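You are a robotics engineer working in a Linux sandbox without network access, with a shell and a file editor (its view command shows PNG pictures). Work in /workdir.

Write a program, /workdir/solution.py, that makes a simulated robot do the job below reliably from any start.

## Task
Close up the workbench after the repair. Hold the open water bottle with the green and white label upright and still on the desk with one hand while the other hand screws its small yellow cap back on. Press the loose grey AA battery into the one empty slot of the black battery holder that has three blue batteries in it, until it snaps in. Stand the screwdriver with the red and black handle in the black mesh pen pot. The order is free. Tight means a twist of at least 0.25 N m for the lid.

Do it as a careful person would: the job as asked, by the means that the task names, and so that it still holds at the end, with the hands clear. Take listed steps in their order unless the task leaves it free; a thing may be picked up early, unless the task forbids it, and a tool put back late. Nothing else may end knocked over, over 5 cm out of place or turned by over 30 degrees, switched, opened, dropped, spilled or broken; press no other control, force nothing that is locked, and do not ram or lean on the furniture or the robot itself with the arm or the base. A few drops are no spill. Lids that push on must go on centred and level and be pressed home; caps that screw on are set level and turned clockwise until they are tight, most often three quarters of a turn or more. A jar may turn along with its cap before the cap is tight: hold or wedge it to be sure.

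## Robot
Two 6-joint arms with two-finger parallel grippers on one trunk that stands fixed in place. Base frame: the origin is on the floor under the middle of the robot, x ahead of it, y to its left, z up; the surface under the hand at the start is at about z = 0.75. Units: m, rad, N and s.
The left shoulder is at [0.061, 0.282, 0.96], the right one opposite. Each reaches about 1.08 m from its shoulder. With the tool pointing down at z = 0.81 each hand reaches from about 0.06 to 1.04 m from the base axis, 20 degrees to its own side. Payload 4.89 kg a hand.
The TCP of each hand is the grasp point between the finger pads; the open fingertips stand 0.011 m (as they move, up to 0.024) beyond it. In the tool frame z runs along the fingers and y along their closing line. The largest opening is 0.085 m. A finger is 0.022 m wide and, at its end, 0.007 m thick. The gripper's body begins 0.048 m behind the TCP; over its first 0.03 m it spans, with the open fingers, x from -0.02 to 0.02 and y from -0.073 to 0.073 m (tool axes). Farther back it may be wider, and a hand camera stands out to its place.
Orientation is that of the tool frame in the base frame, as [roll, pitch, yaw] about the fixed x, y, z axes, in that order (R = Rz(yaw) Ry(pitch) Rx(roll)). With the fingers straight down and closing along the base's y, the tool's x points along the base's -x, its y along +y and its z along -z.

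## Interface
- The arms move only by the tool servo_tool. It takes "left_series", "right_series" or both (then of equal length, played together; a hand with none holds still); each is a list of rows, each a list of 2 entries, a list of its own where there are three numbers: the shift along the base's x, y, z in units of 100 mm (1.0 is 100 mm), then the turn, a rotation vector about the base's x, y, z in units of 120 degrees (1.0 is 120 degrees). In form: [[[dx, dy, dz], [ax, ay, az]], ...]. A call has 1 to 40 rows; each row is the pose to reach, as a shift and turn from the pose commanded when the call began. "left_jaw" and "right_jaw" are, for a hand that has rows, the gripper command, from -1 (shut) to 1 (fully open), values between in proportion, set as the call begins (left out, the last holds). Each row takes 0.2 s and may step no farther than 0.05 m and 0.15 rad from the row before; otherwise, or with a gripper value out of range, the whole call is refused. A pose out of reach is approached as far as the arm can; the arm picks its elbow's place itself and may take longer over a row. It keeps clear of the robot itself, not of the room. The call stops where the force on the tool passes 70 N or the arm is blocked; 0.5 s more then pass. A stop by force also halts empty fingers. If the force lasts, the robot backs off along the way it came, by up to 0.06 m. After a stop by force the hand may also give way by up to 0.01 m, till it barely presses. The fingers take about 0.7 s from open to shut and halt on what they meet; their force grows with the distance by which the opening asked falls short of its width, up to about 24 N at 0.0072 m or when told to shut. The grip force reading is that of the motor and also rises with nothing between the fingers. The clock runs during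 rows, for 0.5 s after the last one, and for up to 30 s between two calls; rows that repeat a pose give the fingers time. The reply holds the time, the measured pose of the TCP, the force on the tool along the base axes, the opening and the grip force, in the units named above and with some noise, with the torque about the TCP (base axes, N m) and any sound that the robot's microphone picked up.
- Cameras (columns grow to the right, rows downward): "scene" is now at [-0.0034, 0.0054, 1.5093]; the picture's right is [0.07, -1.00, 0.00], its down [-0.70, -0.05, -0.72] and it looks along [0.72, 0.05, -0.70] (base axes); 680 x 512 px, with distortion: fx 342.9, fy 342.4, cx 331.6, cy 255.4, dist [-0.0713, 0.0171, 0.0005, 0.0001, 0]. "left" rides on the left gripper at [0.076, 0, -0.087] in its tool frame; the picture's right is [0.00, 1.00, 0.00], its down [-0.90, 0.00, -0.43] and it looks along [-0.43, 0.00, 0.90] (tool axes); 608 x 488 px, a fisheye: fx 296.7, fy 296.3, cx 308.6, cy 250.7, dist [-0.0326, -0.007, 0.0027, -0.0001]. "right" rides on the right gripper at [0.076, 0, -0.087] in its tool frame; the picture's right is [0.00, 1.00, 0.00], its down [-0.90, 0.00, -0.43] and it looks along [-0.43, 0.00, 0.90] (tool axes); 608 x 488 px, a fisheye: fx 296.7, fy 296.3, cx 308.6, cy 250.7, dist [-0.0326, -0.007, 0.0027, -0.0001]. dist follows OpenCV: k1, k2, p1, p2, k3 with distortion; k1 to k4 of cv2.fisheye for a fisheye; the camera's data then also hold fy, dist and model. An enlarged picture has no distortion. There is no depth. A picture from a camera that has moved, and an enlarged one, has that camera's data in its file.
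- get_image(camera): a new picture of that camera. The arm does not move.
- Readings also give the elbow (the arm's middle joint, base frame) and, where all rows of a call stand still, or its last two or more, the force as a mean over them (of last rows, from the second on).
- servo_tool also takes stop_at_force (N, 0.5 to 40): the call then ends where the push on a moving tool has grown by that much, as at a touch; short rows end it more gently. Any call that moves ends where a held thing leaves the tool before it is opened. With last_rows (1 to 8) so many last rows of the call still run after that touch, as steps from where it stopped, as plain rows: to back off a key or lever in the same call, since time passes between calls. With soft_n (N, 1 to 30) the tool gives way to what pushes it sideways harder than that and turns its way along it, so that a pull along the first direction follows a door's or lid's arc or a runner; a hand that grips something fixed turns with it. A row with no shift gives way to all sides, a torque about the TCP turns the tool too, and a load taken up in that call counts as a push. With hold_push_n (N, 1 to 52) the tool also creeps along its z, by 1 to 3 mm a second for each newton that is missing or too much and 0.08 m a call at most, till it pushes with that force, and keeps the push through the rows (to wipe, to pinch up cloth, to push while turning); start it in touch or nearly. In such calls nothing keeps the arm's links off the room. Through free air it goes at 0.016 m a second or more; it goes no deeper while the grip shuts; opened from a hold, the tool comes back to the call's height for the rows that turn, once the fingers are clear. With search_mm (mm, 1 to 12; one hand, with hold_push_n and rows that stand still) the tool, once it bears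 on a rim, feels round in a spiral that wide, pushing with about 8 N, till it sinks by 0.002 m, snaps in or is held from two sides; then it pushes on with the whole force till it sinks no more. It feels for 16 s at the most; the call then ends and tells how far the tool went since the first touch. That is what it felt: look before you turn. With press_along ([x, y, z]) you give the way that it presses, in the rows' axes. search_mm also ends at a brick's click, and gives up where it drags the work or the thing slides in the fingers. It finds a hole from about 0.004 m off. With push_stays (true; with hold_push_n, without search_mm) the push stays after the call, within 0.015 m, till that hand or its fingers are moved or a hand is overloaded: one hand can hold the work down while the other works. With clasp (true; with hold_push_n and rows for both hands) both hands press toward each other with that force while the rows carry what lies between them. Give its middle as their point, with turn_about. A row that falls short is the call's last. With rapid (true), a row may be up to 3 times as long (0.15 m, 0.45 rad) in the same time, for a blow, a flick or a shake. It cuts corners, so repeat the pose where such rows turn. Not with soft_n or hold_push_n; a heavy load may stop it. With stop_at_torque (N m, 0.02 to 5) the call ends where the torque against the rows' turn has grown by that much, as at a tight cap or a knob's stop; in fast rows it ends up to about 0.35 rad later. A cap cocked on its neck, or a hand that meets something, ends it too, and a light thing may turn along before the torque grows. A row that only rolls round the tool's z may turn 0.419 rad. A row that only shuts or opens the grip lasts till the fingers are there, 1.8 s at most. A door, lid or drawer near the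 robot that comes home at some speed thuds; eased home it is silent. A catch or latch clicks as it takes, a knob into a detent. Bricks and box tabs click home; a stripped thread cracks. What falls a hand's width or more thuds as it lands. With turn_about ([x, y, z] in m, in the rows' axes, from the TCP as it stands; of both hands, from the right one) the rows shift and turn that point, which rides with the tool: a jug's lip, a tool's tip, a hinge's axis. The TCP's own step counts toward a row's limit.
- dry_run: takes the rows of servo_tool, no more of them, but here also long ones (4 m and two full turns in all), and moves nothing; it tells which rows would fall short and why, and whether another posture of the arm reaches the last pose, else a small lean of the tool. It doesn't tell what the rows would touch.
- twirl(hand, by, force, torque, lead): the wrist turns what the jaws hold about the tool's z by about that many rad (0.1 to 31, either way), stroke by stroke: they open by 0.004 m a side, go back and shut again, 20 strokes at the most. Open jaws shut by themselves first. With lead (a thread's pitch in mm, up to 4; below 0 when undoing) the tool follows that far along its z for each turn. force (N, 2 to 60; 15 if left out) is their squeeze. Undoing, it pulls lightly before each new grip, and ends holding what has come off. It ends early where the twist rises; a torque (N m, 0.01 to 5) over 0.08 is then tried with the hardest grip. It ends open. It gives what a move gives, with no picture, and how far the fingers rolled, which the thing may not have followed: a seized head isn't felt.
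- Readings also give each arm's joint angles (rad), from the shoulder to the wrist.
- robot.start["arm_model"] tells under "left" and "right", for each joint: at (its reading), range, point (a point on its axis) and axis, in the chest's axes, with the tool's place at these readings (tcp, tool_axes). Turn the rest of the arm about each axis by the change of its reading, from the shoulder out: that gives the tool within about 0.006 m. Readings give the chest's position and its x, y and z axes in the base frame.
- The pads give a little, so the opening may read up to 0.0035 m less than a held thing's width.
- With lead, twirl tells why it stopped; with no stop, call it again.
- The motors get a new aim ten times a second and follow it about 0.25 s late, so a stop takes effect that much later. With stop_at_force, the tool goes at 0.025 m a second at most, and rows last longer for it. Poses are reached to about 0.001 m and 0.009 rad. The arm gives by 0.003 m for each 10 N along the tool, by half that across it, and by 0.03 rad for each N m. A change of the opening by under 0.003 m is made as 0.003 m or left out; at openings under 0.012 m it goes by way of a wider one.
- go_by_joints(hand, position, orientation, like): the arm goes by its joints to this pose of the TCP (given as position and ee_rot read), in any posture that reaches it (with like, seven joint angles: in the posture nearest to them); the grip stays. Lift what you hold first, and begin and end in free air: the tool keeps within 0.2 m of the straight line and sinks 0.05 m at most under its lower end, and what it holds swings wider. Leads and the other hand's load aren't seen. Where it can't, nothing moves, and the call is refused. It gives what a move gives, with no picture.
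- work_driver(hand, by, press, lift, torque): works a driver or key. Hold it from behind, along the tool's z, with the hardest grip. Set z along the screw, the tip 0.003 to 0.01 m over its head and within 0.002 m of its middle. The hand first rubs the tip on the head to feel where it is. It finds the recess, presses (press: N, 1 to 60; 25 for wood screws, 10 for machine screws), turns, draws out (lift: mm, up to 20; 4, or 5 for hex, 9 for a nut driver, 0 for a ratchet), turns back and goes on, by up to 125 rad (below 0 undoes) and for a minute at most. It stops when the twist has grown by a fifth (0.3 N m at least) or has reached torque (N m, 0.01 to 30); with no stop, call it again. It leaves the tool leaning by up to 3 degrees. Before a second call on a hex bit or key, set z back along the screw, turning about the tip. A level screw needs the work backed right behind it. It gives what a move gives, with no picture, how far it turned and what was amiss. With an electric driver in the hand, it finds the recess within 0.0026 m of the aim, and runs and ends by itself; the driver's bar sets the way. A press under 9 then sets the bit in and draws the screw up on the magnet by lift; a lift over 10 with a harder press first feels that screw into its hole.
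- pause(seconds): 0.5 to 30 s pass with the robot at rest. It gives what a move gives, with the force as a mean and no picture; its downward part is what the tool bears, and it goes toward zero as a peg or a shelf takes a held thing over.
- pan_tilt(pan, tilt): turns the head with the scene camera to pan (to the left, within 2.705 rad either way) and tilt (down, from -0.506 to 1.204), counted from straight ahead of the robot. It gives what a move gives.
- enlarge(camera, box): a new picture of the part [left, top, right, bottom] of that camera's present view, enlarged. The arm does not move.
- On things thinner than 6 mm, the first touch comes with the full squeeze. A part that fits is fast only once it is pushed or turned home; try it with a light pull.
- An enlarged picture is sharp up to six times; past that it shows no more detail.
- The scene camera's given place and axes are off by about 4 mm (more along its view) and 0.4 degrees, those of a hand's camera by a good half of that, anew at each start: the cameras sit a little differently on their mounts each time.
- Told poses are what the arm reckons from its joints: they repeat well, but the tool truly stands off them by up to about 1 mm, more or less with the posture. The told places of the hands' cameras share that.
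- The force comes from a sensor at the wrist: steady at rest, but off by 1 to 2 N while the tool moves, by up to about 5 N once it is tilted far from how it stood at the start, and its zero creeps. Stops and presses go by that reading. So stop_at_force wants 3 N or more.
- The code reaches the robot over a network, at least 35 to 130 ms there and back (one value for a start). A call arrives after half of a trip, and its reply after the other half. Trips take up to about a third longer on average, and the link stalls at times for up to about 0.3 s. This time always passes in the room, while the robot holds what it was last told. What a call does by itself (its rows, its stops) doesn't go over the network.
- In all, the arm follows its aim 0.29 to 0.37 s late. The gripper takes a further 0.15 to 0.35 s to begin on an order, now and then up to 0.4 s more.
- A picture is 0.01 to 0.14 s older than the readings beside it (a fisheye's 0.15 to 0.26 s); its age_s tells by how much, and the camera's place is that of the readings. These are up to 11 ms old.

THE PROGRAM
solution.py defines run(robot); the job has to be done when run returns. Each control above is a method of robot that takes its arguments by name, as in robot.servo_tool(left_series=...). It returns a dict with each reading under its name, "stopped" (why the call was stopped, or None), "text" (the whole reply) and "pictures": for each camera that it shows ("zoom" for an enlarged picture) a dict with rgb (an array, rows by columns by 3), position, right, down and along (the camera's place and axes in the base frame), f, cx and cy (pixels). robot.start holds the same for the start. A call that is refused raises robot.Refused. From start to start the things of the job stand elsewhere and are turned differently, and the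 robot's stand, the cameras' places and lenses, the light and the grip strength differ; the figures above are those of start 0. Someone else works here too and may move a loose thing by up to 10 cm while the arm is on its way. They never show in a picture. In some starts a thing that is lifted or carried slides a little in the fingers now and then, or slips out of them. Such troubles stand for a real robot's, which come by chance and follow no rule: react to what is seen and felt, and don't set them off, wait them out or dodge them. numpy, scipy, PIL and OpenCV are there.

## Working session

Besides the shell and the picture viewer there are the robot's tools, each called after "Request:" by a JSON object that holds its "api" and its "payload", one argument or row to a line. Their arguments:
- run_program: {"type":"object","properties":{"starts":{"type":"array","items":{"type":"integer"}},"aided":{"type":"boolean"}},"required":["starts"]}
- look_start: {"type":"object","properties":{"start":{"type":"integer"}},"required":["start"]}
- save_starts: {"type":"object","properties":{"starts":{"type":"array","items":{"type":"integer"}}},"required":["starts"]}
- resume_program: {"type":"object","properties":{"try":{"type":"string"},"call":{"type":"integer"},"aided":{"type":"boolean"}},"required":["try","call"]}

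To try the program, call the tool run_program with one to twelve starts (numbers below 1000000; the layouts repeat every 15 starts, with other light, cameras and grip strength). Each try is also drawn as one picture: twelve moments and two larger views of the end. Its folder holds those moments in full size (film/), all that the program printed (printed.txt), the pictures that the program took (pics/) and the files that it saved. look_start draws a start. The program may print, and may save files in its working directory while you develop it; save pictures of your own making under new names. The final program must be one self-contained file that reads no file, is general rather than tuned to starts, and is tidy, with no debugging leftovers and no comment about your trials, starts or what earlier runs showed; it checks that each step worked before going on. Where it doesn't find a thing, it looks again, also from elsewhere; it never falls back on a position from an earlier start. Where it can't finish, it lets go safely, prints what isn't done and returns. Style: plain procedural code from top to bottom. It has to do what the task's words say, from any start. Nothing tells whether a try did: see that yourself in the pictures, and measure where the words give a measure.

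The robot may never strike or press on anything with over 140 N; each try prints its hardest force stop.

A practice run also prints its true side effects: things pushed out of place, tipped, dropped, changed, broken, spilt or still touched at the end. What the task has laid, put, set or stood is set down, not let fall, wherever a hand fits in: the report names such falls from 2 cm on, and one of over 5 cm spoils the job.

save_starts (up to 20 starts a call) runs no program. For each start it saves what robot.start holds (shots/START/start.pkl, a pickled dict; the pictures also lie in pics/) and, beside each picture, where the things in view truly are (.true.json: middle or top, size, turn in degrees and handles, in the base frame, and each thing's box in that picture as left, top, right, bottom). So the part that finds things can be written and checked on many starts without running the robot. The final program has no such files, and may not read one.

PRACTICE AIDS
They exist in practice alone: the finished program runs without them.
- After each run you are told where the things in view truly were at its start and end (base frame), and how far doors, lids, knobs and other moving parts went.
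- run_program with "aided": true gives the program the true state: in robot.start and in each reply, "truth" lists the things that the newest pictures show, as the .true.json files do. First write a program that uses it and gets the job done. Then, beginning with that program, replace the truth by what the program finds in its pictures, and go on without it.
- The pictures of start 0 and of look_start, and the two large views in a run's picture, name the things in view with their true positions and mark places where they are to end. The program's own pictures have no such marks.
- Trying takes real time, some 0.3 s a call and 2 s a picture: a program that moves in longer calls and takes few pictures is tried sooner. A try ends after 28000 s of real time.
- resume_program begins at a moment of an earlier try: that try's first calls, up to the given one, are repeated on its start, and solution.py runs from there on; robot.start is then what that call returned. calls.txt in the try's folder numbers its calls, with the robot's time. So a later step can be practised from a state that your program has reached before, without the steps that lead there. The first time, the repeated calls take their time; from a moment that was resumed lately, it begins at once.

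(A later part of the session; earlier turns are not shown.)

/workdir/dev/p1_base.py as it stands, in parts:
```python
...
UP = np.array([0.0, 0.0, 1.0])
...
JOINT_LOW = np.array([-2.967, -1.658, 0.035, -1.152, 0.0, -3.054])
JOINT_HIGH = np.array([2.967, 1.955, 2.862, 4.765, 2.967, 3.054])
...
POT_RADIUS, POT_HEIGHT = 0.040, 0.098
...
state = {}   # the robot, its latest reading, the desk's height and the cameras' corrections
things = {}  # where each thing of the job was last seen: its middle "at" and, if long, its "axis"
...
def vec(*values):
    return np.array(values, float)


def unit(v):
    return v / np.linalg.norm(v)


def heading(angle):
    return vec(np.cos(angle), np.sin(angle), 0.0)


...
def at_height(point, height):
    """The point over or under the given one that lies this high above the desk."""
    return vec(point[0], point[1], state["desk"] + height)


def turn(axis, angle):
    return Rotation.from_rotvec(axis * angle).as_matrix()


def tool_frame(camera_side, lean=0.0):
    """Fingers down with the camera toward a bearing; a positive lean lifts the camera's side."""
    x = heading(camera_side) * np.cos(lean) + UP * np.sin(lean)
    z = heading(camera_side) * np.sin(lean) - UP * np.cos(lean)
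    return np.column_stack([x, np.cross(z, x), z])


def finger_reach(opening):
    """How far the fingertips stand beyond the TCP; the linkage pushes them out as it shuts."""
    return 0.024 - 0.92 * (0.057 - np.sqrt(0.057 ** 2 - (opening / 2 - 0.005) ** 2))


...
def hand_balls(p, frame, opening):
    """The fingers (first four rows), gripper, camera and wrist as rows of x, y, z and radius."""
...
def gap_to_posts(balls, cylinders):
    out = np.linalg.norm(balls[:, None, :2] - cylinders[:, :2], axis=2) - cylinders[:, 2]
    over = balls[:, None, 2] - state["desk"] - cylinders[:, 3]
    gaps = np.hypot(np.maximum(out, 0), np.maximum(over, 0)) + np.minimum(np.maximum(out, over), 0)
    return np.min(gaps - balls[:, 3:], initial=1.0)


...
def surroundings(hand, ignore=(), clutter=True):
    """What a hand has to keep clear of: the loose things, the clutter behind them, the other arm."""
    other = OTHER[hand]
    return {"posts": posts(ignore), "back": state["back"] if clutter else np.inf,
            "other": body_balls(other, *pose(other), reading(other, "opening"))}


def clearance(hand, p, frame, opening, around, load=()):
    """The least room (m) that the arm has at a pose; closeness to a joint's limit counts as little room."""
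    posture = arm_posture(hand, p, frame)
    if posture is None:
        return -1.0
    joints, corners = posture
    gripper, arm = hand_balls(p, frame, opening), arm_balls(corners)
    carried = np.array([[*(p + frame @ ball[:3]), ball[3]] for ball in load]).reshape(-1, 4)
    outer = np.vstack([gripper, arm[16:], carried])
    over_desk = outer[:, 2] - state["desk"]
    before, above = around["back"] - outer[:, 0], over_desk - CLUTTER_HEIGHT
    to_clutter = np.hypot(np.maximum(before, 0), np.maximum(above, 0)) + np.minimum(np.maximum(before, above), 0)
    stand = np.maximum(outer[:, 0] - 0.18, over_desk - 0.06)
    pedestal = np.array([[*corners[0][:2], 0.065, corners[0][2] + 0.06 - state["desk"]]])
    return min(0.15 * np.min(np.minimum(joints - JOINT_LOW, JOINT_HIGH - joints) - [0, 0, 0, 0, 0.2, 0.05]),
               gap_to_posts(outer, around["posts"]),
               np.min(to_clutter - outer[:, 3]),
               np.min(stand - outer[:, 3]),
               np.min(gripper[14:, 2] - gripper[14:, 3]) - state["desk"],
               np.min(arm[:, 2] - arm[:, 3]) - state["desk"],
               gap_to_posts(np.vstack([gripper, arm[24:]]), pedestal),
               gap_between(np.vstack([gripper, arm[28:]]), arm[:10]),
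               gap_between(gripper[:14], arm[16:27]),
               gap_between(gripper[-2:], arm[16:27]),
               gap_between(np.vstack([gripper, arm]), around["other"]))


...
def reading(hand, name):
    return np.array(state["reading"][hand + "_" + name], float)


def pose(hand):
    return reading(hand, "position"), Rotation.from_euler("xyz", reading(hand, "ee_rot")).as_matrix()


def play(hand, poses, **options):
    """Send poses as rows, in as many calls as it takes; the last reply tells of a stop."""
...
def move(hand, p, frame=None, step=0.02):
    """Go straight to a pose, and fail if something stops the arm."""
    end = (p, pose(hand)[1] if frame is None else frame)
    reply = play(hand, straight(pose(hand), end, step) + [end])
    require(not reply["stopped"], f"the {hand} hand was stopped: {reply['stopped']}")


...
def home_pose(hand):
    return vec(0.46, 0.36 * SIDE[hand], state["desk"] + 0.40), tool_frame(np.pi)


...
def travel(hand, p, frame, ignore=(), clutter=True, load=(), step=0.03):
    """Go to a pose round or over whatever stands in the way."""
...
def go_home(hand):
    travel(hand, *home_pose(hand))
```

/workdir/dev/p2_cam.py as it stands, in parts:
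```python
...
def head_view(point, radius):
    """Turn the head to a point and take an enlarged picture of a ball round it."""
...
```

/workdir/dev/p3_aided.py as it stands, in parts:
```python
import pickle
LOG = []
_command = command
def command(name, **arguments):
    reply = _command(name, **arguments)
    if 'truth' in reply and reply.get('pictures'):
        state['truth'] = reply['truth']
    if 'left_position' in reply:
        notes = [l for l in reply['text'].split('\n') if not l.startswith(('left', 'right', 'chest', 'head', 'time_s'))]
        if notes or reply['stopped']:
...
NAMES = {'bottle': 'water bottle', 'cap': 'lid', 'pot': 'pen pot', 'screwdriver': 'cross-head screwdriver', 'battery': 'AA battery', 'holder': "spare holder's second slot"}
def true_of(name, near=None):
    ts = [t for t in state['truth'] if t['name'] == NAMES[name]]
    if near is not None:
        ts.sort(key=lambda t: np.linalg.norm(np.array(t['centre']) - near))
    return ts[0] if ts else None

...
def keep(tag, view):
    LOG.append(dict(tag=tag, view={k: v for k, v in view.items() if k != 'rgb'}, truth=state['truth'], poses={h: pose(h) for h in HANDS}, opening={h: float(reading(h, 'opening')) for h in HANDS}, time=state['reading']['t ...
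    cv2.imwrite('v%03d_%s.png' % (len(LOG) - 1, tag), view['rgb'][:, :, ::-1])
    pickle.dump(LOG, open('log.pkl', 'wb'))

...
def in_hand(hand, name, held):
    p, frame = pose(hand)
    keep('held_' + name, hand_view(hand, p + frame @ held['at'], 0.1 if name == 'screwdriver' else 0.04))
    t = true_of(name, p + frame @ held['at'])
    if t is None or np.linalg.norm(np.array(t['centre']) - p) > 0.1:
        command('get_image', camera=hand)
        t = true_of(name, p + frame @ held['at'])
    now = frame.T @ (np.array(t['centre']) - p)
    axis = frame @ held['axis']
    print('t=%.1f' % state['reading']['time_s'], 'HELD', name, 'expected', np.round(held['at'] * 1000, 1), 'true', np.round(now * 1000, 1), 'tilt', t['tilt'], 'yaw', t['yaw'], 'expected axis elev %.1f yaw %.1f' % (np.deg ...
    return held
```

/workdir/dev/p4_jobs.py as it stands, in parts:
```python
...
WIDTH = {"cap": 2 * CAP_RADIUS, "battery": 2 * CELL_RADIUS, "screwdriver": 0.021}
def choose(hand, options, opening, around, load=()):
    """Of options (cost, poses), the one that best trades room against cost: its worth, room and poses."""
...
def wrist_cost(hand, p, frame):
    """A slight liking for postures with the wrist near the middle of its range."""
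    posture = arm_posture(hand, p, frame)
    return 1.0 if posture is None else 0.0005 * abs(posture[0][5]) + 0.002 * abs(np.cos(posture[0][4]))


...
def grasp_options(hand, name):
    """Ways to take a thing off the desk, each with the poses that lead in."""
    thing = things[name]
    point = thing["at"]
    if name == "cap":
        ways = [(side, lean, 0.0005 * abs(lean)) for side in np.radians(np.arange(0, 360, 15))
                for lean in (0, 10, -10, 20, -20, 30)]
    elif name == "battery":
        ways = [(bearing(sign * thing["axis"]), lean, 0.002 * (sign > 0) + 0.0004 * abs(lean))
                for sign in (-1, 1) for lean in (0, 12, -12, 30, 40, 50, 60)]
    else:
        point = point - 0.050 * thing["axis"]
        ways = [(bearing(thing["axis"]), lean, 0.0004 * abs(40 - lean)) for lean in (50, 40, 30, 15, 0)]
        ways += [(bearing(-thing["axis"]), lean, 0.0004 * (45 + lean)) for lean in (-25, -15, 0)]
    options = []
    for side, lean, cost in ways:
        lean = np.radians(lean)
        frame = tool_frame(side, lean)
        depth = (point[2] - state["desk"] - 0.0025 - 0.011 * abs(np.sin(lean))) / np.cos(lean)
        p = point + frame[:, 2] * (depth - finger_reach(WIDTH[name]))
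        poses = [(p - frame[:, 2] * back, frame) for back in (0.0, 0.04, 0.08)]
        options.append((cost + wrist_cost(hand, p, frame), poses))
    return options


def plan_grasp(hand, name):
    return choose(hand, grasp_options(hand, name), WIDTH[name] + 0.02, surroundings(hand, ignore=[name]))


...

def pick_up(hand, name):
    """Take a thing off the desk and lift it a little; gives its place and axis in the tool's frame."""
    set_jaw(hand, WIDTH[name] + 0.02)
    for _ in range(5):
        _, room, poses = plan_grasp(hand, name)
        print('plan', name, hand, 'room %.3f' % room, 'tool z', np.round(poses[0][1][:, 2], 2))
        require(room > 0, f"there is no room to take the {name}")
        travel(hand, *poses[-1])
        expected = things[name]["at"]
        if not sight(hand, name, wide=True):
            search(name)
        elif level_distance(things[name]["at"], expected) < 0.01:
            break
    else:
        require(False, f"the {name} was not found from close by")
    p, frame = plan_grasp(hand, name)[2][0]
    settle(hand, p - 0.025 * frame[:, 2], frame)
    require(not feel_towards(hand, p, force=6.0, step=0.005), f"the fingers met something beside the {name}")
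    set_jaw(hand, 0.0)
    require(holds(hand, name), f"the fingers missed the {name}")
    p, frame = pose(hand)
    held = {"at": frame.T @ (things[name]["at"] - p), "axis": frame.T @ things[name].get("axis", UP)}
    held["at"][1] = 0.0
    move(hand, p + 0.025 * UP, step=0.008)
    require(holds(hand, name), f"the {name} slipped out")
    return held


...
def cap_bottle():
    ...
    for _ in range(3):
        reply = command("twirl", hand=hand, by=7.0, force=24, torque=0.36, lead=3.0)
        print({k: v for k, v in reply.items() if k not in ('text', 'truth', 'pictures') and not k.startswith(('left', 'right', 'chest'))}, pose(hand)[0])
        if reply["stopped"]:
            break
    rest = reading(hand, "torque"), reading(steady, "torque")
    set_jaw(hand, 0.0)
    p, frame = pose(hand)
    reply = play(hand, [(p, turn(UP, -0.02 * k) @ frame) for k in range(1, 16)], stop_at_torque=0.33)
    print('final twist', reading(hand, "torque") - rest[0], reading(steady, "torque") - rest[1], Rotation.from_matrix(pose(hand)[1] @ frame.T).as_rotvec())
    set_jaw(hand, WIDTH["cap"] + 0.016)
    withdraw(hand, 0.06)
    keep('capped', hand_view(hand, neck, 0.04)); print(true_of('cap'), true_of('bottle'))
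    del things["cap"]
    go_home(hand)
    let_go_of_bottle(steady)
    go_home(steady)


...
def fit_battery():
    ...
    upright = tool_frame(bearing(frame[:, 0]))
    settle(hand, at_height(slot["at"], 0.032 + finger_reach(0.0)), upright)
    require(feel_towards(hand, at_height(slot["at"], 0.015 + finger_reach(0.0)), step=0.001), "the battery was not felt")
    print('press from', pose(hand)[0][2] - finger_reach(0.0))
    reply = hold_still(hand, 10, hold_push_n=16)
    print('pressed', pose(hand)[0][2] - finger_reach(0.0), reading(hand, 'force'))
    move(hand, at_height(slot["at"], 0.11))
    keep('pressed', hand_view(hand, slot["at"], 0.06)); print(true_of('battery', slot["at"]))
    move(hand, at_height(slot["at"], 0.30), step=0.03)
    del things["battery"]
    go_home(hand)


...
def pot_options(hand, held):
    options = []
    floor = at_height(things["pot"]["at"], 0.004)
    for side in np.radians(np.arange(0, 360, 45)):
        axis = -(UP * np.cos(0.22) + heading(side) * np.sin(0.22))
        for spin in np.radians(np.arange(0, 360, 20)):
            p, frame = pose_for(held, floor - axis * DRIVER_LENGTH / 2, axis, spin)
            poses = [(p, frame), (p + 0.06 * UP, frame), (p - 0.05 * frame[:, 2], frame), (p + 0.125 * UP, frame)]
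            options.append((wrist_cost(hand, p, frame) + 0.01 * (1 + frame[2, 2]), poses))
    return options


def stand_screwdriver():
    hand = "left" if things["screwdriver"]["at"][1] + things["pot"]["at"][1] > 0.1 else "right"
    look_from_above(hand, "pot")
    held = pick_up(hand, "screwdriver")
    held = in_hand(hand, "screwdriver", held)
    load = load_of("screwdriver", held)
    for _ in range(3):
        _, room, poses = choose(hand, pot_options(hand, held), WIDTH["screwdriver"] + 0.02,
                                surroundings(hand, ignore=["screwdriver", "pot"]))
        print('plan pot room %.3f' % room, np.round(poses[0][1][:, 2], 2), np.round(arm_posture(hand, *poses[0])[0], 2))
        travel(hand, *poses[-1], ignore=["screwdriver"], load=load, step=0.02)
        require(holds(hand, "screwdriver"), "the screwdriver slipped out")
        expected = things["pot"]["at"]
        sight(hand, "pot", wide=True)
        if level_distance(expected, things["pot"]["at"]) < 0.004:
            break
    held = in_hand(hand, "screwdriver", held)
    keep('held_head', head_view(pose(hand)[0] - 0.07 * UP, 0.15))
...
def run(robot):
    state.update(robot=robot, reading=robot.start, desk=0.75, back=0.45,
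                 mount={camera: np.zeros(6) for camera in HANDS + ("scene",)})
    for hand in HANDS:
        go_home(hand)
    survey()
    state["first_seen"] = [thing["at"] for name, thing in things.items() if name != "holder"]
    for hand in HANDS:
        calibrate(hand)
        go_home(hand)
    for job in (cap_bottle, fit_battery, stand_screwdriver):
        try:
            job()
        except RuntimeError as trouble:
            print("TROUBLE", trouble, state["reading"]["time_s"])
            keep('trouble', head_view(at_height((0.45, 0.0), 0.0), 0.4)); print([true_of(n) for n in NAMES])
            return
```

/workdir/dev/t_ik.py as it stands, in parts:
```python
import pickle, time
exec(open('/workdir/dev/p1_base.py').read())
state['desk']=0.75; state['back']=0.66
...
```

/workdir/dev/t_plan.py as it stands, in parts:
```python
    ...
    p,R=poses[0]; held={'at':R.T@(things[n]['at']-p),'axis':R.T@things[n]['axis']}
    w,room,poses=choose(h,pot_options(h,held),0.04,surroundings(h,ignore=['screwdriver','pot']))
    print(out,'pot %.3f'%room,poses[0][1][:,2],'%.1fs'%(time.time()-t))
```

```bash
cd /workdir; python3 - <<'EOF'
s=open('dev/p1_base.py').read()
s=s.replace("0.15 * np.min(np.minimum(joints - JOINT_LOW, JOINT_HIGH - joints) - [0, 0, 0, 0, 0.2, 0.05]),","0.25 * np.min(np.minimum(joints - JOINT_LOW, JOINT_HIGH - joints) - [0, 0, 0.03, 0.03, 0.2, 0.03]),")
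open('dev/p1_base.py','w').write(s)
s=open('dev/p4_jobs.py').read()
s=s.replace("""    options = []
    for side, lean, cost in ways:
        lean = np.radians(lean)
        frame = tool_frame(side, lean)
        depth = (point[2] - state["desk"] - 0.0025 - 0.011 * abs(np.sin(lean))) / np.cos(lean)
        p = point + frame[:, 2] * (depth - finger_reach(WIDTH[name]))
        poses = [(p - frame[:, 2] * back, frame) for back in (0.0, 0.04, 0.08)]
        options.append((cost + wrist_cost(hand, p, frame), poses))
""","""    options = []
    for side, lean, cost in ways:
        for roll in (0.0, 0.2, -0.2) if name == "screwdriver" else (0.0,):
            frame = turn(heading(side), roll) @ tool_frame(side, np.radians(lean))
            corner = 0.011 * abs(frame[2, 0]) + (WIDTH[name] / 2 + 0.014) * abs(frame[2, 1])
            depth = (point[2] - state["desk"] - 0.0025 - corner) / -frame[2, 2]
            p = point + frame[:, 2] * (depth - finger_reach(WIDTH[name]))
            poses = [(p - frame[:, 2] * back, frame) for back in (0.0, 0.04, 0.08)]
            options.append((cost + 0.08 * abs(roll) + wrist_cost(hand, p, frame), poses))
""")
s=s.replace("""            options.append((wrist_cost(hand, p, frame) + 0.01 * (1 + frame[2, 2]), poses))
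    return options
""","""            if gap_to_posts(hand_balls(p, frame, 0.045), rim) > 0.004:
                options.append((wrist_cost(hand, p, frame) + 0.01 * (1 + frame[2, 2]), poses))
    return options


def plan_pot(hand, held):
    return choose(hand, pot_options(hand, held), 0.045, surroundings(hand, ignore=["screwdriver", "pot"]))


def screwdriver_worth(hand):
    \"\"\"How well a hand could both take the screwdriver and stand it in the pot.\"\"\"
    worth, _, poses = plan_grasp(hand, "screwdriver")
    return min(worth, plan_pot(hand, held_in(*poses[0], things["screwdriver"]))[0])
""")
s=s.replace("""    floor = at_height(things["pot"]["at"], 0.004)
""","""    floor = at_height(things["pot"]["at"], 0.004)
    rim = np.array([[floor[0], floor[1], POT_RADIUS, POT_HEIGHT]])
""")
s=s.replace("""        _, room, poses = choose(hand, pot_options(hand, held), WIDTH["screwdriver"] + 0.02,
                                surroundings(hand, ignore=["screwdriver", "pot"]))
""","""        _, room, poses = plan_pot(hand, held)
""")
s=s.replace("""    hand = "left" if things["screwdriver"]["at"][1] + things["pot"]["at"][1] > 0.1 else "right"
""","""    hand = "left" if screwdriver_worth("left") > screwdriver_worth("right") + 0.005 else "right"
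""")
s=s.replace("""    held = {"at": frame.T @ (things[name]["at"] - p), "axis": frame.T @ things[name].get("axis", UP)}
    held["at"][1] = 0.0
""","""    held = held_in(p, frame, things[name])
""")
s=s.replace("""def pick_up(""",'''def held_in(p, frame, thing):
    """A thing's middle and axis in the tool's frame, once the fingers have centred it."""
    between = vec(1, 0, 1)
    return {"at": frame.T @ (thing["at"] - p) * between, "axis": unit(frame.T @ thing.get("axis", UP) * between)}


def pick_up(''')
open('dev/p4_jobs.py','w').write(s)
s=open('dev/t_plan.py').read()
s=s.replace("""w,room,poses=choose(h,pot_options(h,held),0.04,surroundings(h,ignore=['screwdriver','pot']))""","""w,room,poses=plan_pot(h,held); out=out[:3]+out[out.index('r scr'):]+' worth %.3f %.3f'%(screwdriver_worth('left'),screwdriver_worth('right'))""")
open('dev/t_plan.py','w').write(s)
EOF
python3 dev/t_plan.py; cat dev/p1_base.py dev/p2_cam.py dev/p3_aided.py dev/p4_jobs.py > solution.py
```

```text
 0 r scr 0.030 lean  40 |  worth 0.028 0.028 pot 0.030 [ 0.59  0.2  -0.78] 0.2s
 1 r scr 0.030 lean  15 |  worth -0.001 0.019 pot 0.030 [ 0.81 -0.38 -0.45] 0.3s
 2 r scr 0.030 lean  40 |  worth -0.007 0.027 pot 0.030 [ 0.69  0.19 -0.7 ] 0.3s
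 3 r scr 0.030 lean   0 |  worth 0.013 -0.003 pot 0.013 [ 0.65  0.73 -0.22] 0.4s
 4 r scr 0.022 lean  40 |  worth 0.016 0.021 pot 0.030 [ 0.22 -0.58 -0.79] 0.4s
 5 r scr 0.030 lean  40 |  worth 0.028 0.026 pot 0.030 [-0.21  0.58 -0.79] 0.2s
 6 r scr 0.012 lean  39 |  worth -0.002 -0.006 pot 0.030 [ 0.56 -0.26 -0.78] 0.4s
 7 r scr 0.030 lean  15 |  worth 0.019 0.020 pot 0.030 [ 0.33  0.83 -0.45] 0.3s
 8 r scr 0.014 lean   0 |  worth -0.004 -0.003 pot 0.024 [-0.32  0.94 -0.1 ] 0.6s
 9 r scr 0.024 lean  15 |  worth 0.013 0.014 pot 0.030 [ 0.33  0.83 -0.45] 0.4s
10 r scr 0.030 lean  40 |  worth -0.007 0.027 pot 0.030 [ 0.66  0.06 -0.75] 0.3s
11 r scr 0.025 lean   0 |  worth -0.015 0.009 pot 0.030 [ 0.86 -0.46 -0.21] 0.3s
12 r scr 0.030 lean  40 |  worth -0.003 0.027 pot 0.030 [ 0.69  0.19 -0.7 ] 0.3s
13 r scr 0.030 lean  40 |  worth 0.012 0.026 pot 0.030 [-0.21  0.58 -0.79] 0.5s
14 r scr 0.019 lean  50 |  worth 0.008 0.014 pot 0.030 [ 0.46 -0.   -0.89] 0.2s
```

Request:
{"api": "run_program", "payload": {
  "starts": [0],
  "aided": true
}}

```text
start 0: the program ran to its end; ended at 203 s after 92 calls; force stops 0; side effects: none; picture: runs/006_start0/film.png
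truly, at the start (base frame, m): water bottle middle [0.572, 0.132, 0.856], turned -77.0 degrees; spare holder's second slot middle [0.922, 0.373, 0.76], turned 122.0 degrees; cross-head screwdriver middle [0.52, -0.352, 0.759], turned 107.0 degrees; pen pot middle [0.589, -0.075, 0.799], turned -18.0 degrees; jumper wire middle [0.715, 0.491, 0.83]; jumper wire middle [0.707, 0.507, 0.833]; near flywheel middle [0.725, 0.574, 0.9], turned to -0.0 degrees (shut 0.0, open 360.0); adapter cord middle [0.655, 0.234, 0.752]; AA battery middle [0.57, 0.23, 0.757], turned -90.0 degrees; lid middle [0.51, -0.01, 0.756], turned -90.0 degrees; target box middle [0.783, -0.12, 0.851], turned -90.0 degrees; hot glue stick middle [0.768, 0.312, 0.763], turned -16.0 degrees; hot glue stick middle [0.771, 0.323, 0.763], turned -16.0 degrees; hot glue stick middle [0.774, 0.335, 0.763], turned -16.0 degrees; jumper wire middle [0.746, 0.39, 0.762]; opened glue stick pack middle [0.775, 0.349, 0.76], turned -106.0 degrees
truly, at the end (base frame, m): water bottle middle [0.571, 0.132, 0.856], turned -76.0 degrees; spare holder's second slot middle [0.922, 0.373, 0.76], turned 122.0 degrees; cross-head screwdriver middle [0.52, -0.352, 0.759], turned 107.0 degrees; pen pot middle [0.589, -0.075, 0.799], turned -18.0 degrees; far flywheel middle [0.83, 0.575, 0.902], turned to -0.0 degrees (shut 0.0, open 360.0); servo lead middle [0.901, 0.323, 0.768]; servo lead middle [0.9, 0.321, 0.768]; AA battery middle [0.909, 0.365, 0.762], turned -58.0 degrees; AA battery middle [0.934, 0.38, 0.762], turned -58.0 degrees; tape measure hook middle [0.999, 0.376, 0.773], slid to -0.0 (shut 0.0, open 0.058); AA battery middle [0.947, 0.388, 0.762], turned 122.0 degrees; spare battery holder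 middle [0.928, 0.377, 0.761], turned -58.0 degrees; tape measure lock middle [0.992, 0.434, 0.773], slid to 0.0 (shut 0.0, open 0.008); wired servo with a white horn middle [0.867, 0.36, 0.76], turned 43.0 degrees; tape measure middle [1.026, 0.406, 0.776], turned -104.0 degrees; green pen middle [0.96, 0.317, 0.759], turned 26.0 degrees
truly, parts that move: near flywheel turns from 0 (shut) to 360 (open) degrees: -0 at the start, -0 to -0 on the way, -0 at the end; test button slides from 0 (shut) to 2 (open) mm: -0 at the start, -0 to -0 on the way, -0 at the end; tester needle turns from 0 (shut) to 84 (open) degrees: 0 at the start, 0 to 0 on the way, 0 at the end; tape measure hook slides from 0 (shut) to 58 (open) mm: -0 at the start, -0 to -0 on the way, -0 at the end; tape measure lock slides from 0 (shut) to 8 (open) mm: 0 at the start, 0 to 0 on the way, 0 at the end; far flywheel turns from 0 (shut) to 360 (open) degrees: -0 at the start, -0 to -0 on the way, -0 at the end
-0.  19.3] true [ 0.  -0.4 19. ] tilt 0 yaw -90.0 expected axis elev 89.8 yaw -120.0 opening 0.0317
plan hold left room 0.030 tool z [ 0.81 -0.47 -0.36] x [-0.31  0.18 -0.93] [ 0.12  0.83  2.36  4.37  1.2  -0.15]
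hold 0.0605 13.8
t=120.1 HELD cap expected [ 0.2 -0.  19.3] true [-1.   0.1 15.2] tilt 1 yaw -13.0 expected axis elev 89.9 yaw -18.1 opening 0.0312
t=122.1 HELD cap expected [ 0.2 -0.  19.3] true [-0.7 -0.4 11.5] tilt 1 yaw -12.0 expected axis elev 89.9 yaw -17.6 opening 0.0312
   t=127.2 servo_tool ['stopped in row 21 (right hand): the force on the tool changed by as much as was asked; the commanded pose now ']
cap touch True [0.57197758 0.13199728 0.95510129]
cap pushed [0.57197758 0.13199728 0.95500129]
{'name': 'lid', 'centre': [0.573, 0.132, 0.963], 'size': [0.032, 0.032, 0.013], 'yaw': -12.0, 'tilt': 0, 'foot_top_z': [0.956, 0.97]}
   t=168.1 twirl ['fingers rolled: 4.311', 'strokes: 4', 'stopped: the twist at the wrist rose to the torque asked for']
{'stopped': 'the twist at the wrist rose to the torque asked for', 'time_s': 168.1, 'head pan, tilt': [0.216, 0.747], 'fingers rolled': 4.311, 'strokes': 4} [0.572  0.1325 0.9795]
   t=171.2 servo_tool ['stopped in row 4 (right hand): the torque grew by the amount asked; the commanded pose is now the measured one']
final twist [ 0.07 -0.09 -0.04] [-0.03 -0.1   0.01] [-0.00015596  0.00098779 -0.026     ]
{'name': 'lid', 'centre': [0.572, 0.132, 0.96], 'size': [0.032, 0.032, 0.013], 'yaw': 84.0, 'tilt': 0, 'foot_top_z': [0.954, 0.967]} {'name': 'water bottle', 'centre': [0.571, 0.132, 0.857], 'size': [0.064, 0.064, 0.213], 'yaw': -76.0, 'tilt': 0, 'foot_top_z': [0.75, 0.963]}
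plan battery left room 0.021 tool z [ 0.  0. -1.]
TROUBLE the left hand has no clear way 201.4
[{'name': 'water bottle', 'centre': [0.571, 0.132, 0.856], 'size': [0.064, 0.064, 0.213], 'yaw': -76.0, 'tilt': 0, 'foot_top_z': [0.75, 0.963]}, None, {'name': 'pen pot', 'centre': [0.589, -0.075, 0.799], 'size': [0.08, 0.08, 0.098], 'yaw': -18.0, 'tilt': 0, 'foot_top_z': [0.75, 0.848]}, {'name': 'cross-head screwdriver', 'centre': [0.52, -0.352, 0.759], 'size': [0.144, 0.022, 0.019], 'yaw': 107.0, 'tilt': 0, 'foot_top_z': [0.75, 0.769]}, {'name': 'AA battery', 'centre': [0.909, 0.365, 0.762], 'size': [0.05, 0.015, 0.014], 'yaw': -58.0, 'tilt': 0, 'foot_top_z': [0.755, 0.77]}, {'name': "spare holder's second slot", 'centre': [0.922, 0.373, 0.76], 'size': [0.055, 0.013, 0.012], 'yaw': 122.0, 'tilt': 0, 'foot_top_z': [0.754, 0.766]}]
```

```bash
cd /workdir; python3 - <<'EOF'
s=open('dev/p4_jobs.py').read()
s=s.replace("""    p, frame = pose(hand)
    move(hand, at_height(p, 0.30), step=0.03)
    held = pick_up""","""    travel(hand, *home_pose(hand), clutter=False)
    held = pick_up""")
s=s.replace("""    move(hand, at_height(slot["at"], 0.30), step=0.03)
    del things["battery"]
    go_home(hand)
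""","""    del things["battery"]
    travel(hand, *home_pose(hand), clutter=False)
""")
s=s.replace("""    reply = play(hand, [(p, turn(UP, -0.02 * k) @ frame) for k in range(1, 16)], stop_at_torque=0.33)
    print('final twist', reading(hand, "torque") - rest[0], reading(steady, "torque") - rest[1], Rotation.from_matrix(pose(hand)[1] @ frame.T).as_rotvec())
""","""    for _ in range(12):
        here, facing = pose(hand)
        play(hand, [(here, turn(UP, -0.008) @ facing)] * 3)
        print('final twist', np.round(reading(hand, "torque") - rest[0], 2), np.round(reading(steady, "torque") - rest[1], 2), np.round(Rotation.from_matrix(pose(hand)[1] @ frame.T).as_rotvec()[2], 3))
        if reading(hand, "torque")[2] - rest[0][2] > 0.31:
            break
""")
s=s.replace("""            keep('trouble', head_view(at_height((0.45, 0.0), 0.0), 0.4)); print([true_of(n) for n in NAMES])
""","""            command('pause', seconds=3); command('get_image', camera='scene'); command('get_image', camera='left'); command('get_image', camera='right')
            keep('trouble', head_view(at_height((0.45, 0.0), 0.0), 0.4)); print([true_of(n) for n in NAMES])
""")
open('dev/p4_jobs.py','w').write(s)
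s=open('dev/p3_aided.py').read()
s=s.replace("LOG = []\n","""LOG = []
import builtins
def print(*a):
    with open('dev.txt', 'a') as f:
        builtins.print(*a, file=f)
    if str(a[0]).startswith('TROUBLE'):
        builtins.print(*a)
""")
s=s.replace("    return ts[0] if ts else None","    return {k: v for k, v in ts[0].items() if k in ('name', 'centre', 'yaw', 'tilt')} if ts else None")
open('dev/p3_aided.py','w').write(s)
EOF
cat dev/p1_base.py dev/p2_cam.py dev/p3_aided.py dev/p4_jobs.py > solution.py
```

```text
(no output)
```

Request:
{"api": "run_program", "payload": {
  "starts": [0,1,6,7,8,9],
  "aided": true
}}

```text
start 0: the program ran to its end; ended at 319 s after 159 calls; force stops 0; side effects: none; picture: runs/007_start0/film.png
truly, at the start (base frame, m): water bottle middle [0.572, 0.132, 0.856], turned -77.0 degrees; spare holder's second slot middle [0.922, 0.373, 0.76], turned 122.0 degrees; cross-head screwdriver middle [0.52, -0.352, 0.759], turned 107.0 degrees; pen pot middle [0.589, -0.075, 0.799], turned -18.0 degrees; jumper wire middle [0.715, 0.491, 0.83]; jumper wire middle [0.707, 0.507, 0.833]; near flywheel middle [0.725, 0.574, 0.9], turned to -0.0 degrees (shut 0.0, open 360.0); adapter cord middle [0.655, 0.234, 0.752]; AA battery middle [0.57, 0.23, 0.757], turned -90.0 degrees; lid middle [0.51, -0.01, 0.756], turned -90.0 degrees; target box middle [0.783, -0.12, 0.851], turned -90.0 degrees; hot glue stick middle [0.768, 0.312, 0.763], turned -16.0 degrees; hot glue stick middle [0.771, 0.323, 0.763], turned -16.0 degrees; hot glue stick middle [0.774, 0.335, 0.763], turned -16.0 degrees; jumper wire middle [0.746, 0.39, 0.762]; opened glue stick pack middle [0.775, 0.349, 0.76], turned -106.0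 degrees
truly, at the end (base frame, m): water bottle middle [0.571, 0.133, 0.856], turned -74.0 degrees; spare holder's second slot middle [0.922, 0.373, 0.76], turned 122.0 degrees; cross-head screwdriver middle [0.594, -0.074, 0.815], turned 39.0 degrees; pen pot middle [0.589, -0.075, 0.799], turned -18.0 degrees; lid middle [0.571, 0.133, 0.96], turned 80.0 degrees; near flywheel middle [0.725, 0.574, 0.9], turned to -0.0 degrees (shut 0.0, open 360.0); jumper wire middle [0.707, 0.507, 0.833]; jumper wire middle [0.715, 0.491, 0.83]
truly, parts that move: near flywheel turns from 0 (shut) to 360 (open) degrees: -0 at the start, -0 to -0 on the way, -0 at the end; test button slides from 0 (shut) to 2 (open) mm: -0 at the start, -0 to -0 on the way, -0 at the end; tester needle turns from 0 (shut) to 84 (open) degrees: 0 at the start, 0 to 0 on the way, 0 at the end; tape measure hook slides from 0 (shut) to 58 (open) mm: -0 at the start, -0 to -0 on the way, -0 at the end; tape measure lock slides from 0 (shut) to 8 (open) mm: 0 at the start, 0 to 0 on the way, 0 at the end

start 1: the program ran to its end; ended at 310 s after 161 calls; force stops 0; side effects: none; picture: runs/007_start1/film.png
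truly, at the start (base frame, m): water bottle middle [0.483, -0.114, 0.856], turned -25.0 degrees; cross-head screwdriver middle [0.39, -0.416, 0.759], turned 85.0 degrees; pen pot middle [0.493, -0.257, 0.799], turned 94.0 degrees; target box middle [0.683, -0.22, 0.851], turned -90.0 degrees; AA battery middle [0.47, 0.13, 0.757], turned -90.0 degrees
truly, at the end (base frame, m): water bottle middle [0.482, -0.114, 0.856], turned -34.0 degrees; spare holder's second slot middle [0.822, 0.272, 0.76], turned 122.0 degrees; cross-head screwdriver middle [0.422, -0.233, 0.816], turned -4.0 degrees; pen pot middle [0.417, -0.233, 0.799], turned 93.0 degrees; lid middle [0.482, -0.114, 0.96], turned 15.0 degrees; near flywheel middle [0.626, 0.474, 0.9], turned to -0.0 degrees (shut 0.0, open 360.0); jumper wire middle [0.607, 0.407, 0.833]; jumper wire middle [0.615, 0.391, 0.83]; launcher turret middle [0.678, 0.583, 0.974], turned to 0.0 degrees (shut 0.0, open 30.0); far flywheel middle [0.731, 0.474, 0.902], turned to -0.0 degrees (shut 0.0, open 360.0); jumper wire middle [0.629, 0.448, 0.81]; jumper wire middle [0.592, 0.4, 0.776]; jumper wire middle [0.584, 0.401, 0.763]; usb plug middle [0.603, 0.391, 0.767], turned -90.0 degrees; barrel plug middle [0.582, 0.34, 0.758], turned -178.0 degrees; test button middle [0.616, -0.435, 0.771], slid to -0.0 (shut 0.0, open 0.002)
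truly, parts that move: near flywheel turns from 0 (shut) to 360 (open) degrees: -0 at the start, -0 to -0 on the way, -0 at the end; launcher turret turns from 0 (shut) to 30 (open) degrees: 0 at the start, 0 to 0 on the way, 0 at the end; far flywheel turns from 0 (shut) to 360 (open) degrees: -0 at the start, -0 to -0 on the way, -0 at the end; test button slides from 0 (shut) to 2 (open) mm: -0 at the start, -0 to -0 on the way, -0 at the end; tester needle turns from 0 (shut) to 84 (open) degrees: 0 at the start, 0 to 0 on the way, 0 at the end; tape measure hook slides from 0 (shut) to 58 (open) mm: -0 at the start, -0 to -0 on the way, -0 at the end; tape measure lock slides from 0 (shut) to 8 (open) mm: 0 at the start, 0 to 0 on the way, 0 at the end

start 6: the program ran to its end; ended at 107 s after 52 calls; force stops 0; side effects: none; picture: runs/007_start6/film.png
truly, at the start (base frame, m): water bottle middle [0.353, 0.085, 0.856], turned 97.0 degrees; spare holder's second slot middle [0.772, 0.322, 0.76], turned 122.0 degrees; cross-head screwdriver middle [0.421, -0.171, 0.759], turned -171.0 degrees; pen pot middle [0.375, -0.273, 0.799], turned 139.0 degrees; target box middle [0.633, -0.17, 0.851], turned -90.0 degrees; near flywheel middle [0.576, 0.524, 0.9], turned to -0.0 degrees (shut 0.0, open 360.0); jumper wire middle [0.565, 0.441, 0.83]; jumper wire middle [0.557, 0.457, 0.833]; far flywheel middle [0.681, 0.524, 0.902], turned to -0.0 degrees (shut 0.0, open 360.0); test button middle [0.566, -0.385, 0.771], slid to -0.0 (shut 0.0, open 0.002); hot glue stick middle [0.618, 0.261, 0.763], turned -16.0 degrees; hot glue stick middle [0.621, 0.273, 0.763], turned -16.0 degrees; hot glue stick middle [0.624, 0.285, 0.763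], turned -16.0 degrees; battery tester middle [0.575, -0.385, 0.767], turned -90.0 degrees; jumper wire middle [0.596, 0.339, 0.762]; opened glue stick pack middle [0.625, 0.299, 0.76], turned -106.0 degrees
truly, at the end (base frame, m): water bottle middle [0.353, 0.085, 0.856], turned 97.0 degrees; spare holder's second slot middle [0.772, 0.322, 0.76], turned 122.0 degrees; cross-head screwdriver middle [0.421, -0.171, 0.759], turned -171.0 degrees; pen pot middle [0.375, -0.273, 0.799], turned 139.0 degrees; lid middle [0.37, -0.062, 0.756], turned -88.0 degrees; 9 volt adapter middle [0.572, -0.005, 0.776], turned -90.0 degrees; AA battery middle [0.42, 0.18, 0.757], turned -90.0 degrees; adapter cord middle [0.505, 0.184, 0.752]; target box middle [0.633, -0.17, 0.851], turned -90.0 degrees; near flywheel middle [0.576, 0.524, 0.9], turned to -0.0 degrees (shut 0.0, open 360.0); jumper wire middle [0.557, 0.457, 0.833]; jumper wire middle [0.565, 0.441, 0.83]; launcher turret middle [0.628, 0.633, 0.974], turned to 0.0 degrees (shut 0.0, open 30.0); far flywheel middle [0.681, 0.524, 0.902], turned to -0.0 degrees (shut 0.0, open 360.0); glue gun middle [0.675, 0.095, 0.771], turned -78.0 degrees; jumper wire middle [0.579, 0.498, 0.81]
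truly, parts that move: near flywheel turns from 0 (shut) to 360 (open) degrees: -0 at the start, -0 to -0 on the way, -0 at the end; far flywheel turns from 0 (shut) to 360 (open) degrees: -0 at the start, -0 to -0 on the way, -0 at the end; test button slides from 0 (shut) to 2 (open) mm: -0 at the start, -0 to -0 on the way, -0 at the end; launcher turret turns from 0 (shut) to 30 (open) degrees: 0 at the start, 0 to 0 on the way, 0 at the end; tester needle turns from 0 (shut) to 84 (open) degrees: 0 at the start, 0 to 0 on the way, 0 at the end
TROUBLE the right hand was stopped: stopped in row 5 (right hand): the held thing left the tool; the commanded pose is now the measured one 101.6

start 7: the program ran to its end; ended at 281 s after 129 calls; force stops 0; side effects: none; picture: runs/007_start7/film.png
truly, at the start (base frame, m): water bottle middle [0.297, 0.179, 0.856], turned 107.0 degrees; spare holder's second slot middle [0.722, 0.322, 0.76], turned 122.0 degrees; cross-head screwdriver middle [0.28, -0.195, 0.759], turned 0.0 degrees; pen pot middle [0.369, -0.453, 0.799], turned 145.0 degrees; jumper wire middle [0.515, 0.441, 0.83]; jumper wire middle [0.507, 0.457, 0.833]; hot glue stick middle [0.568, 0.261, 0.763], turned -16.0 degrees; hot glue stick middle [0.571, 0.273, 0.763], turned -16.0 degrees; near flywheel middle [0.526, 0.524, 0.9], turned to -0.0 degrees (shut 0.0, open 360.0); hot glue stick middle [0.574, 0.285, 0.763], turned -16.0 degrees; jumper wire middle [0.546, 0.339, 0.762]; opened glue stick pack middle [0.575, 0.299, 0.76], turned -106.0 degrees; adapter cord middle [0.455, 0.184, 0.752]; jumper wire middle [0.502, 0.358, 0.755]; far flywheel middle [0.631, 0.524, 0.902], turned to -0.0 degrees (shut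 0.0, open 360.0); ultrasonic sensor middle [0.624, 0.355, 0.762], turned -170.0 degrees
truly, at the end (base frame, m): water bottle middle [0.297, 0.181, 0.856], turned 96.0 degrees; spare holder's second slot middle [0.722, 0.322, 0.76], turned 122.0 degrees; cross-head screwdriver middle [0.28, -0.195, 0.759], turned 0.0 degrees; pen pot middle [0.369, -0.453, 0.799], turned 145.0 degrees; AA battery middle [0.315, -0.044, 0.757], turned -88.0 degrees; 9 volt adapter middle [0.522, -0.005, 0.776], turned -90.0 degrees; adapter cord middle [0.455, 0.184, 0.752]; lid middle [0.297, 0.181, 0.96], turned 24.0 degrees; target box middle [0.583, -0.17, 0.851], turned -90.0 degrees; glue gun middle [0.625, 0.095, 0.771], turned -78.0 degrees; test button middle [0.516, -0.385, 0.771], slid to -0.0 (shut 0.0, open 0.002); battery tester middle [0.525, -0.385, 0.767], turned -90.0 degrees; hot glue stick middle [0.568, 0.261, 0.763], turned -16.0 degrees; hot glue stick middle [0.571, 0.273, 0.763], turned -16.0 degrees; rechargeable AA battery middle [0.51, -0.48, 0.761], turned 0.0 degrees; rechargeable AA battery middle [0.51, -0.5, 0.761], turned 0.0 degrees
truly, parts that move: near flywheel turns from 0 (shut) to 360 (open) degrees: -0 at the start, -0 to -0 on the way, -0 at the end; far flywheel turns from 0 (shut) to 360 (open) degrees: -0 at the start, -0 to -0 on the way, -0 at the end; launcher turret turns from 0 (shut) to 30 (open) degrees: 0 at the start, 0 to 0 on the way, 0 at the end; test button slides from 0 (shut) to 2 (open) mm: -0 at the start, -0 to -0 on the way, -0 at the end; tester needle turns from 0 (shut) to 84 (open) degrees: 0 at the start, 0 to 0 on the way, 0 at the end; tape measure hook slides from 0 (shut) to 58 (open) mm: -0 at the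 start, -0 to -0 on the way, -0 at the end; tape measure lock slides from 0 (shut) to 8 (open) mm: 0 at the start, 0 to 0 on the way, 0 at the end
TROUBLE the left hand was stopped: stopped in row 5 (left hand): the held thing left the tool; the commanded pose is now the measured one 275.8

start 8: the program ran to its end; ended at 339 s after 160 calls; force stops 0; side effects: none; picture: runs/007_start8/film.png
truly, at the start (base frame, m): water bottle middle [0.476, -0.056, 0.856], turned 179.0 degrees; spare holder's second slot middle [0.772, 0.323, 0.76], turned 122.0 degrees; cross-head screwdriver middle [0.277, -0.225, 0.759], turned 120.0 degrees; pen pot middle [0.285, -0.492, 0.799], turned -74.0 degrees; test button middle [0.566, -0.385, 0.771], slid to -0.0 (shut 0.0, open 0.002); target box middle [0.633, -0.17, 0.851], turned -90.0 degrees; glue gun middle [0.675, 0.095, 0.771], turned -78.0 degrees; battery tester middle [0.575, -0.385, 0.767], turned -90.0 degrees; hot glue stick middle [0.618, 0.262, 0.763], turned -16.0 degrees; adapter cord middle [0.505, 0.184, 0.752]; hot glue stick middle [0.621, 0.273, 0.763], turned -16.0 degrees; hot glue stick middle [0.624, 0.285, 0.763], turned -16.0 degrees; 9 volt adapter middle [0.572, -0.005, 0.776], turned -90.0 degrees; opened glue stick pack middle [0.625, 0.299, 0.76], turned -106.0 degrees; rechargeable AA battery middle [0.56, -0.48, 0.761], turned 0.0 degrees; AA battery middle [0.42, 0.18, 0.757], turned -90.0 degrees
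truly, at the end (base frame, m): water bottle middle [0.476, -0.056, 0.856], turned 177.0 degrees; spare holder's second slot middle [0.772, 0.322, 0.76], turned 122.0 degrees; cross-head screwdriver middle [0.286, -0.488, 0.816], turned 55.0 degrees; pen pot middle [0.285, -0.492, 0.799], turned -74.0 degrees; near flywheel middle [0.575, 0.524, 0.9], turned to -0.0 degrees (shut 0.0, open 360.0); jumper wire middle [0.557, 0.457, 0.833]; jumper wire middle [0.565, 0.441, 0.83]; lid middle [0.476, -0.056, 0.96], turned -28.0 degrees; launcher turret middle [0.628, 0.633, 0.974], turned to 0.0 degrees (shut 0.0, open 30.0); far flywheel middle [0.68, 0.525, 0.902], turned to -0.0 degrees (shut 0.0, open 360.0); jumper wire middle [0.579, 0.498, 0.81]; jumper wire middle [0.542, 0.45, 0.776]; test button middle [0.566, -0.385, 0.771], slid to -0.0 (shut 0.0, open 0.002); barrel plug middle [0.531, 0.391, 0.758], turned -178.0 degrees; usb plug middle [0.553, 0.441, 0.767], turned -90.0 degrees; jumper wire middle [0.534, 0.451, 0.763]
truly, parts that move: test button slides from 0 (shut) to 2 (open) mm: -0 at the start, -0 to -0 on the way, -0 at the end; near flywheel turns from 0 (shut) to 360 (open) degrees: -0 at the start, -0 to -0 on the way, -0 at the end; launcher turret turns from 0 (shut) to 30 (open) degrees: 0 at the start, 0 to 0 on the way, 0 at the end; far flywheel turns from 0 (shut) to 360 (open) degrees: -0 at the start, -0 to -0 on the way, -0 at the end; tester needle turns from 0 (shut) to 84 (open) degrees: 0 at the start, 0 to 0 on the way, 0 at the end; tape measure hook slides from 0 (shut) to 58 (open) mm: -0 at the start, -0 to -0 on the way, -0 at the end; tape measure lock slides from 0 (shut) to 8 (open) mm: 0 at the start, 0 to 0 on the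 way, 0 at the end

start 9: the program ran to its end; ended at 353 s after 166 calls; force stops 0; side effects: none; picture: runs/007_start9/film.png
truly, at the start (base frame, m): water bottle middle [0.268, 0.252, 0.856], turned -155.0 degrees; spare holder's second slot middle [0.722, 0.323, 0.76], turned 122.0 degrees; cross-head screwdriver middle [0.289, -0.17, 0.759], turned 48.0 degrees; pen pot middle [0.34, -0.497, 0.799], turned 169.0 degrees; target box middle [0.583, -0.17, 0.851], turned -90.0 degrees; near flywheel middle [0.525, 0.524, 0.9], turned to -0.0 degrees (shut 0.0, open 360.0); jumper wire middle [0.515, 0.441, 0.83]; jumper wire middle [0.507, 0.457, 0.833]; far flywheel middle [0.63, 0.525, 0.902], turned to -0.0 degrees (shut 0.0, open 360.0); hot glue stick middle [0.568, 0.262, 0.763], turned -16.0 degrees; hot glue stick middle [0.571, 0.273, 0.763], turned -16.0 degrees; hot glue stick middle [0.574, 0.285, 0.763], turned -16.0 degrees; 9 volt adapter middle [0.522, -0.005, 0.776], turned -90.0 degrees; jumper wire middle [0.546, 0.34, 0.762]; opened glue stick pack middle [0.575, 0.299, 0.76], turned -106.0 degrees; adapter cord middle [0.455, 0.184, 0.752]
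truly, at the end (base frame, m): water bottle middle [0.268, 0.25, 0.856], turned -156.0 degrees; spare holder's second slot middle [0.722, 0.323, 0.76], turned 122.0 degrees; cross-head screwdriver middle [0.342, -0.494, 0.816], turned 45.0 degrees; pen pot middle [0.34, -0.497, 0.799], turned 169.0 degrees; jumper wire middle [0.507, 0.457, 0.833]; jumper wire middle [0.515, 0.441, 0.83]; far flywheel middle [0.63, 0.525, 0.902], turned to -0.0 degrees (shut 0.0, open 360.0); launcher turret middle [0.578, 0.633, 0.974], turned to 0.0 degrees (shut 0.0, open 30.0); jumper wire middle [0.529, 0.498, 0.81]; test button middle [0.516, -0.385, 0.771], slid to -0.0 (shut 0.0, open 0.002); jumper wire middle [0.492, 0.45, 0.776]; target box middle [0.583, -0.17, 0.851], turned -90.0 degrees; sensor lead middle [0.582, 0.414, 0.78]; sensor lead middle [0.579, 0.414, 0.779]; barrel plug middle [0.481, 0.391, 0.758], turned -178.0 degrees; usb plug middle [0.503, 0.441, 0.767], turned -90.0 degrees
truly, parts that move: near flywheel turns from 0 (shut) to 360 (open) degrees: -0 at the start, -0 to -0 on the way, -0 at the end; far flywheel turns from 0 (shut) to 360 (open) degrees: -0 at the start, -0 to -0 on the way, -0 at the end; launcher turret turns from 0 (shut) to 30 (open) degrees: 0 at the start, 0 to 0 on the way, 0 at the end; test button slides from 0 (shut) to 2 (open) mm: -0 at the start, -0 to -0 on the way, -0 at the end; tester needle turns from 0 (shut) to 84 (open) degrees: 0 at the start, 0 to 0 on the way, 0 at the end; tape measure hook slides from 0 (shut) to 58 (open) mm: -0 at the start, -0 to -0 on the way, -0 at the end; tape measure lock slides from 0 (shut) to 8 (open) mm: 0 at the start, 0 to 0 on the way, 0 at the end
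```

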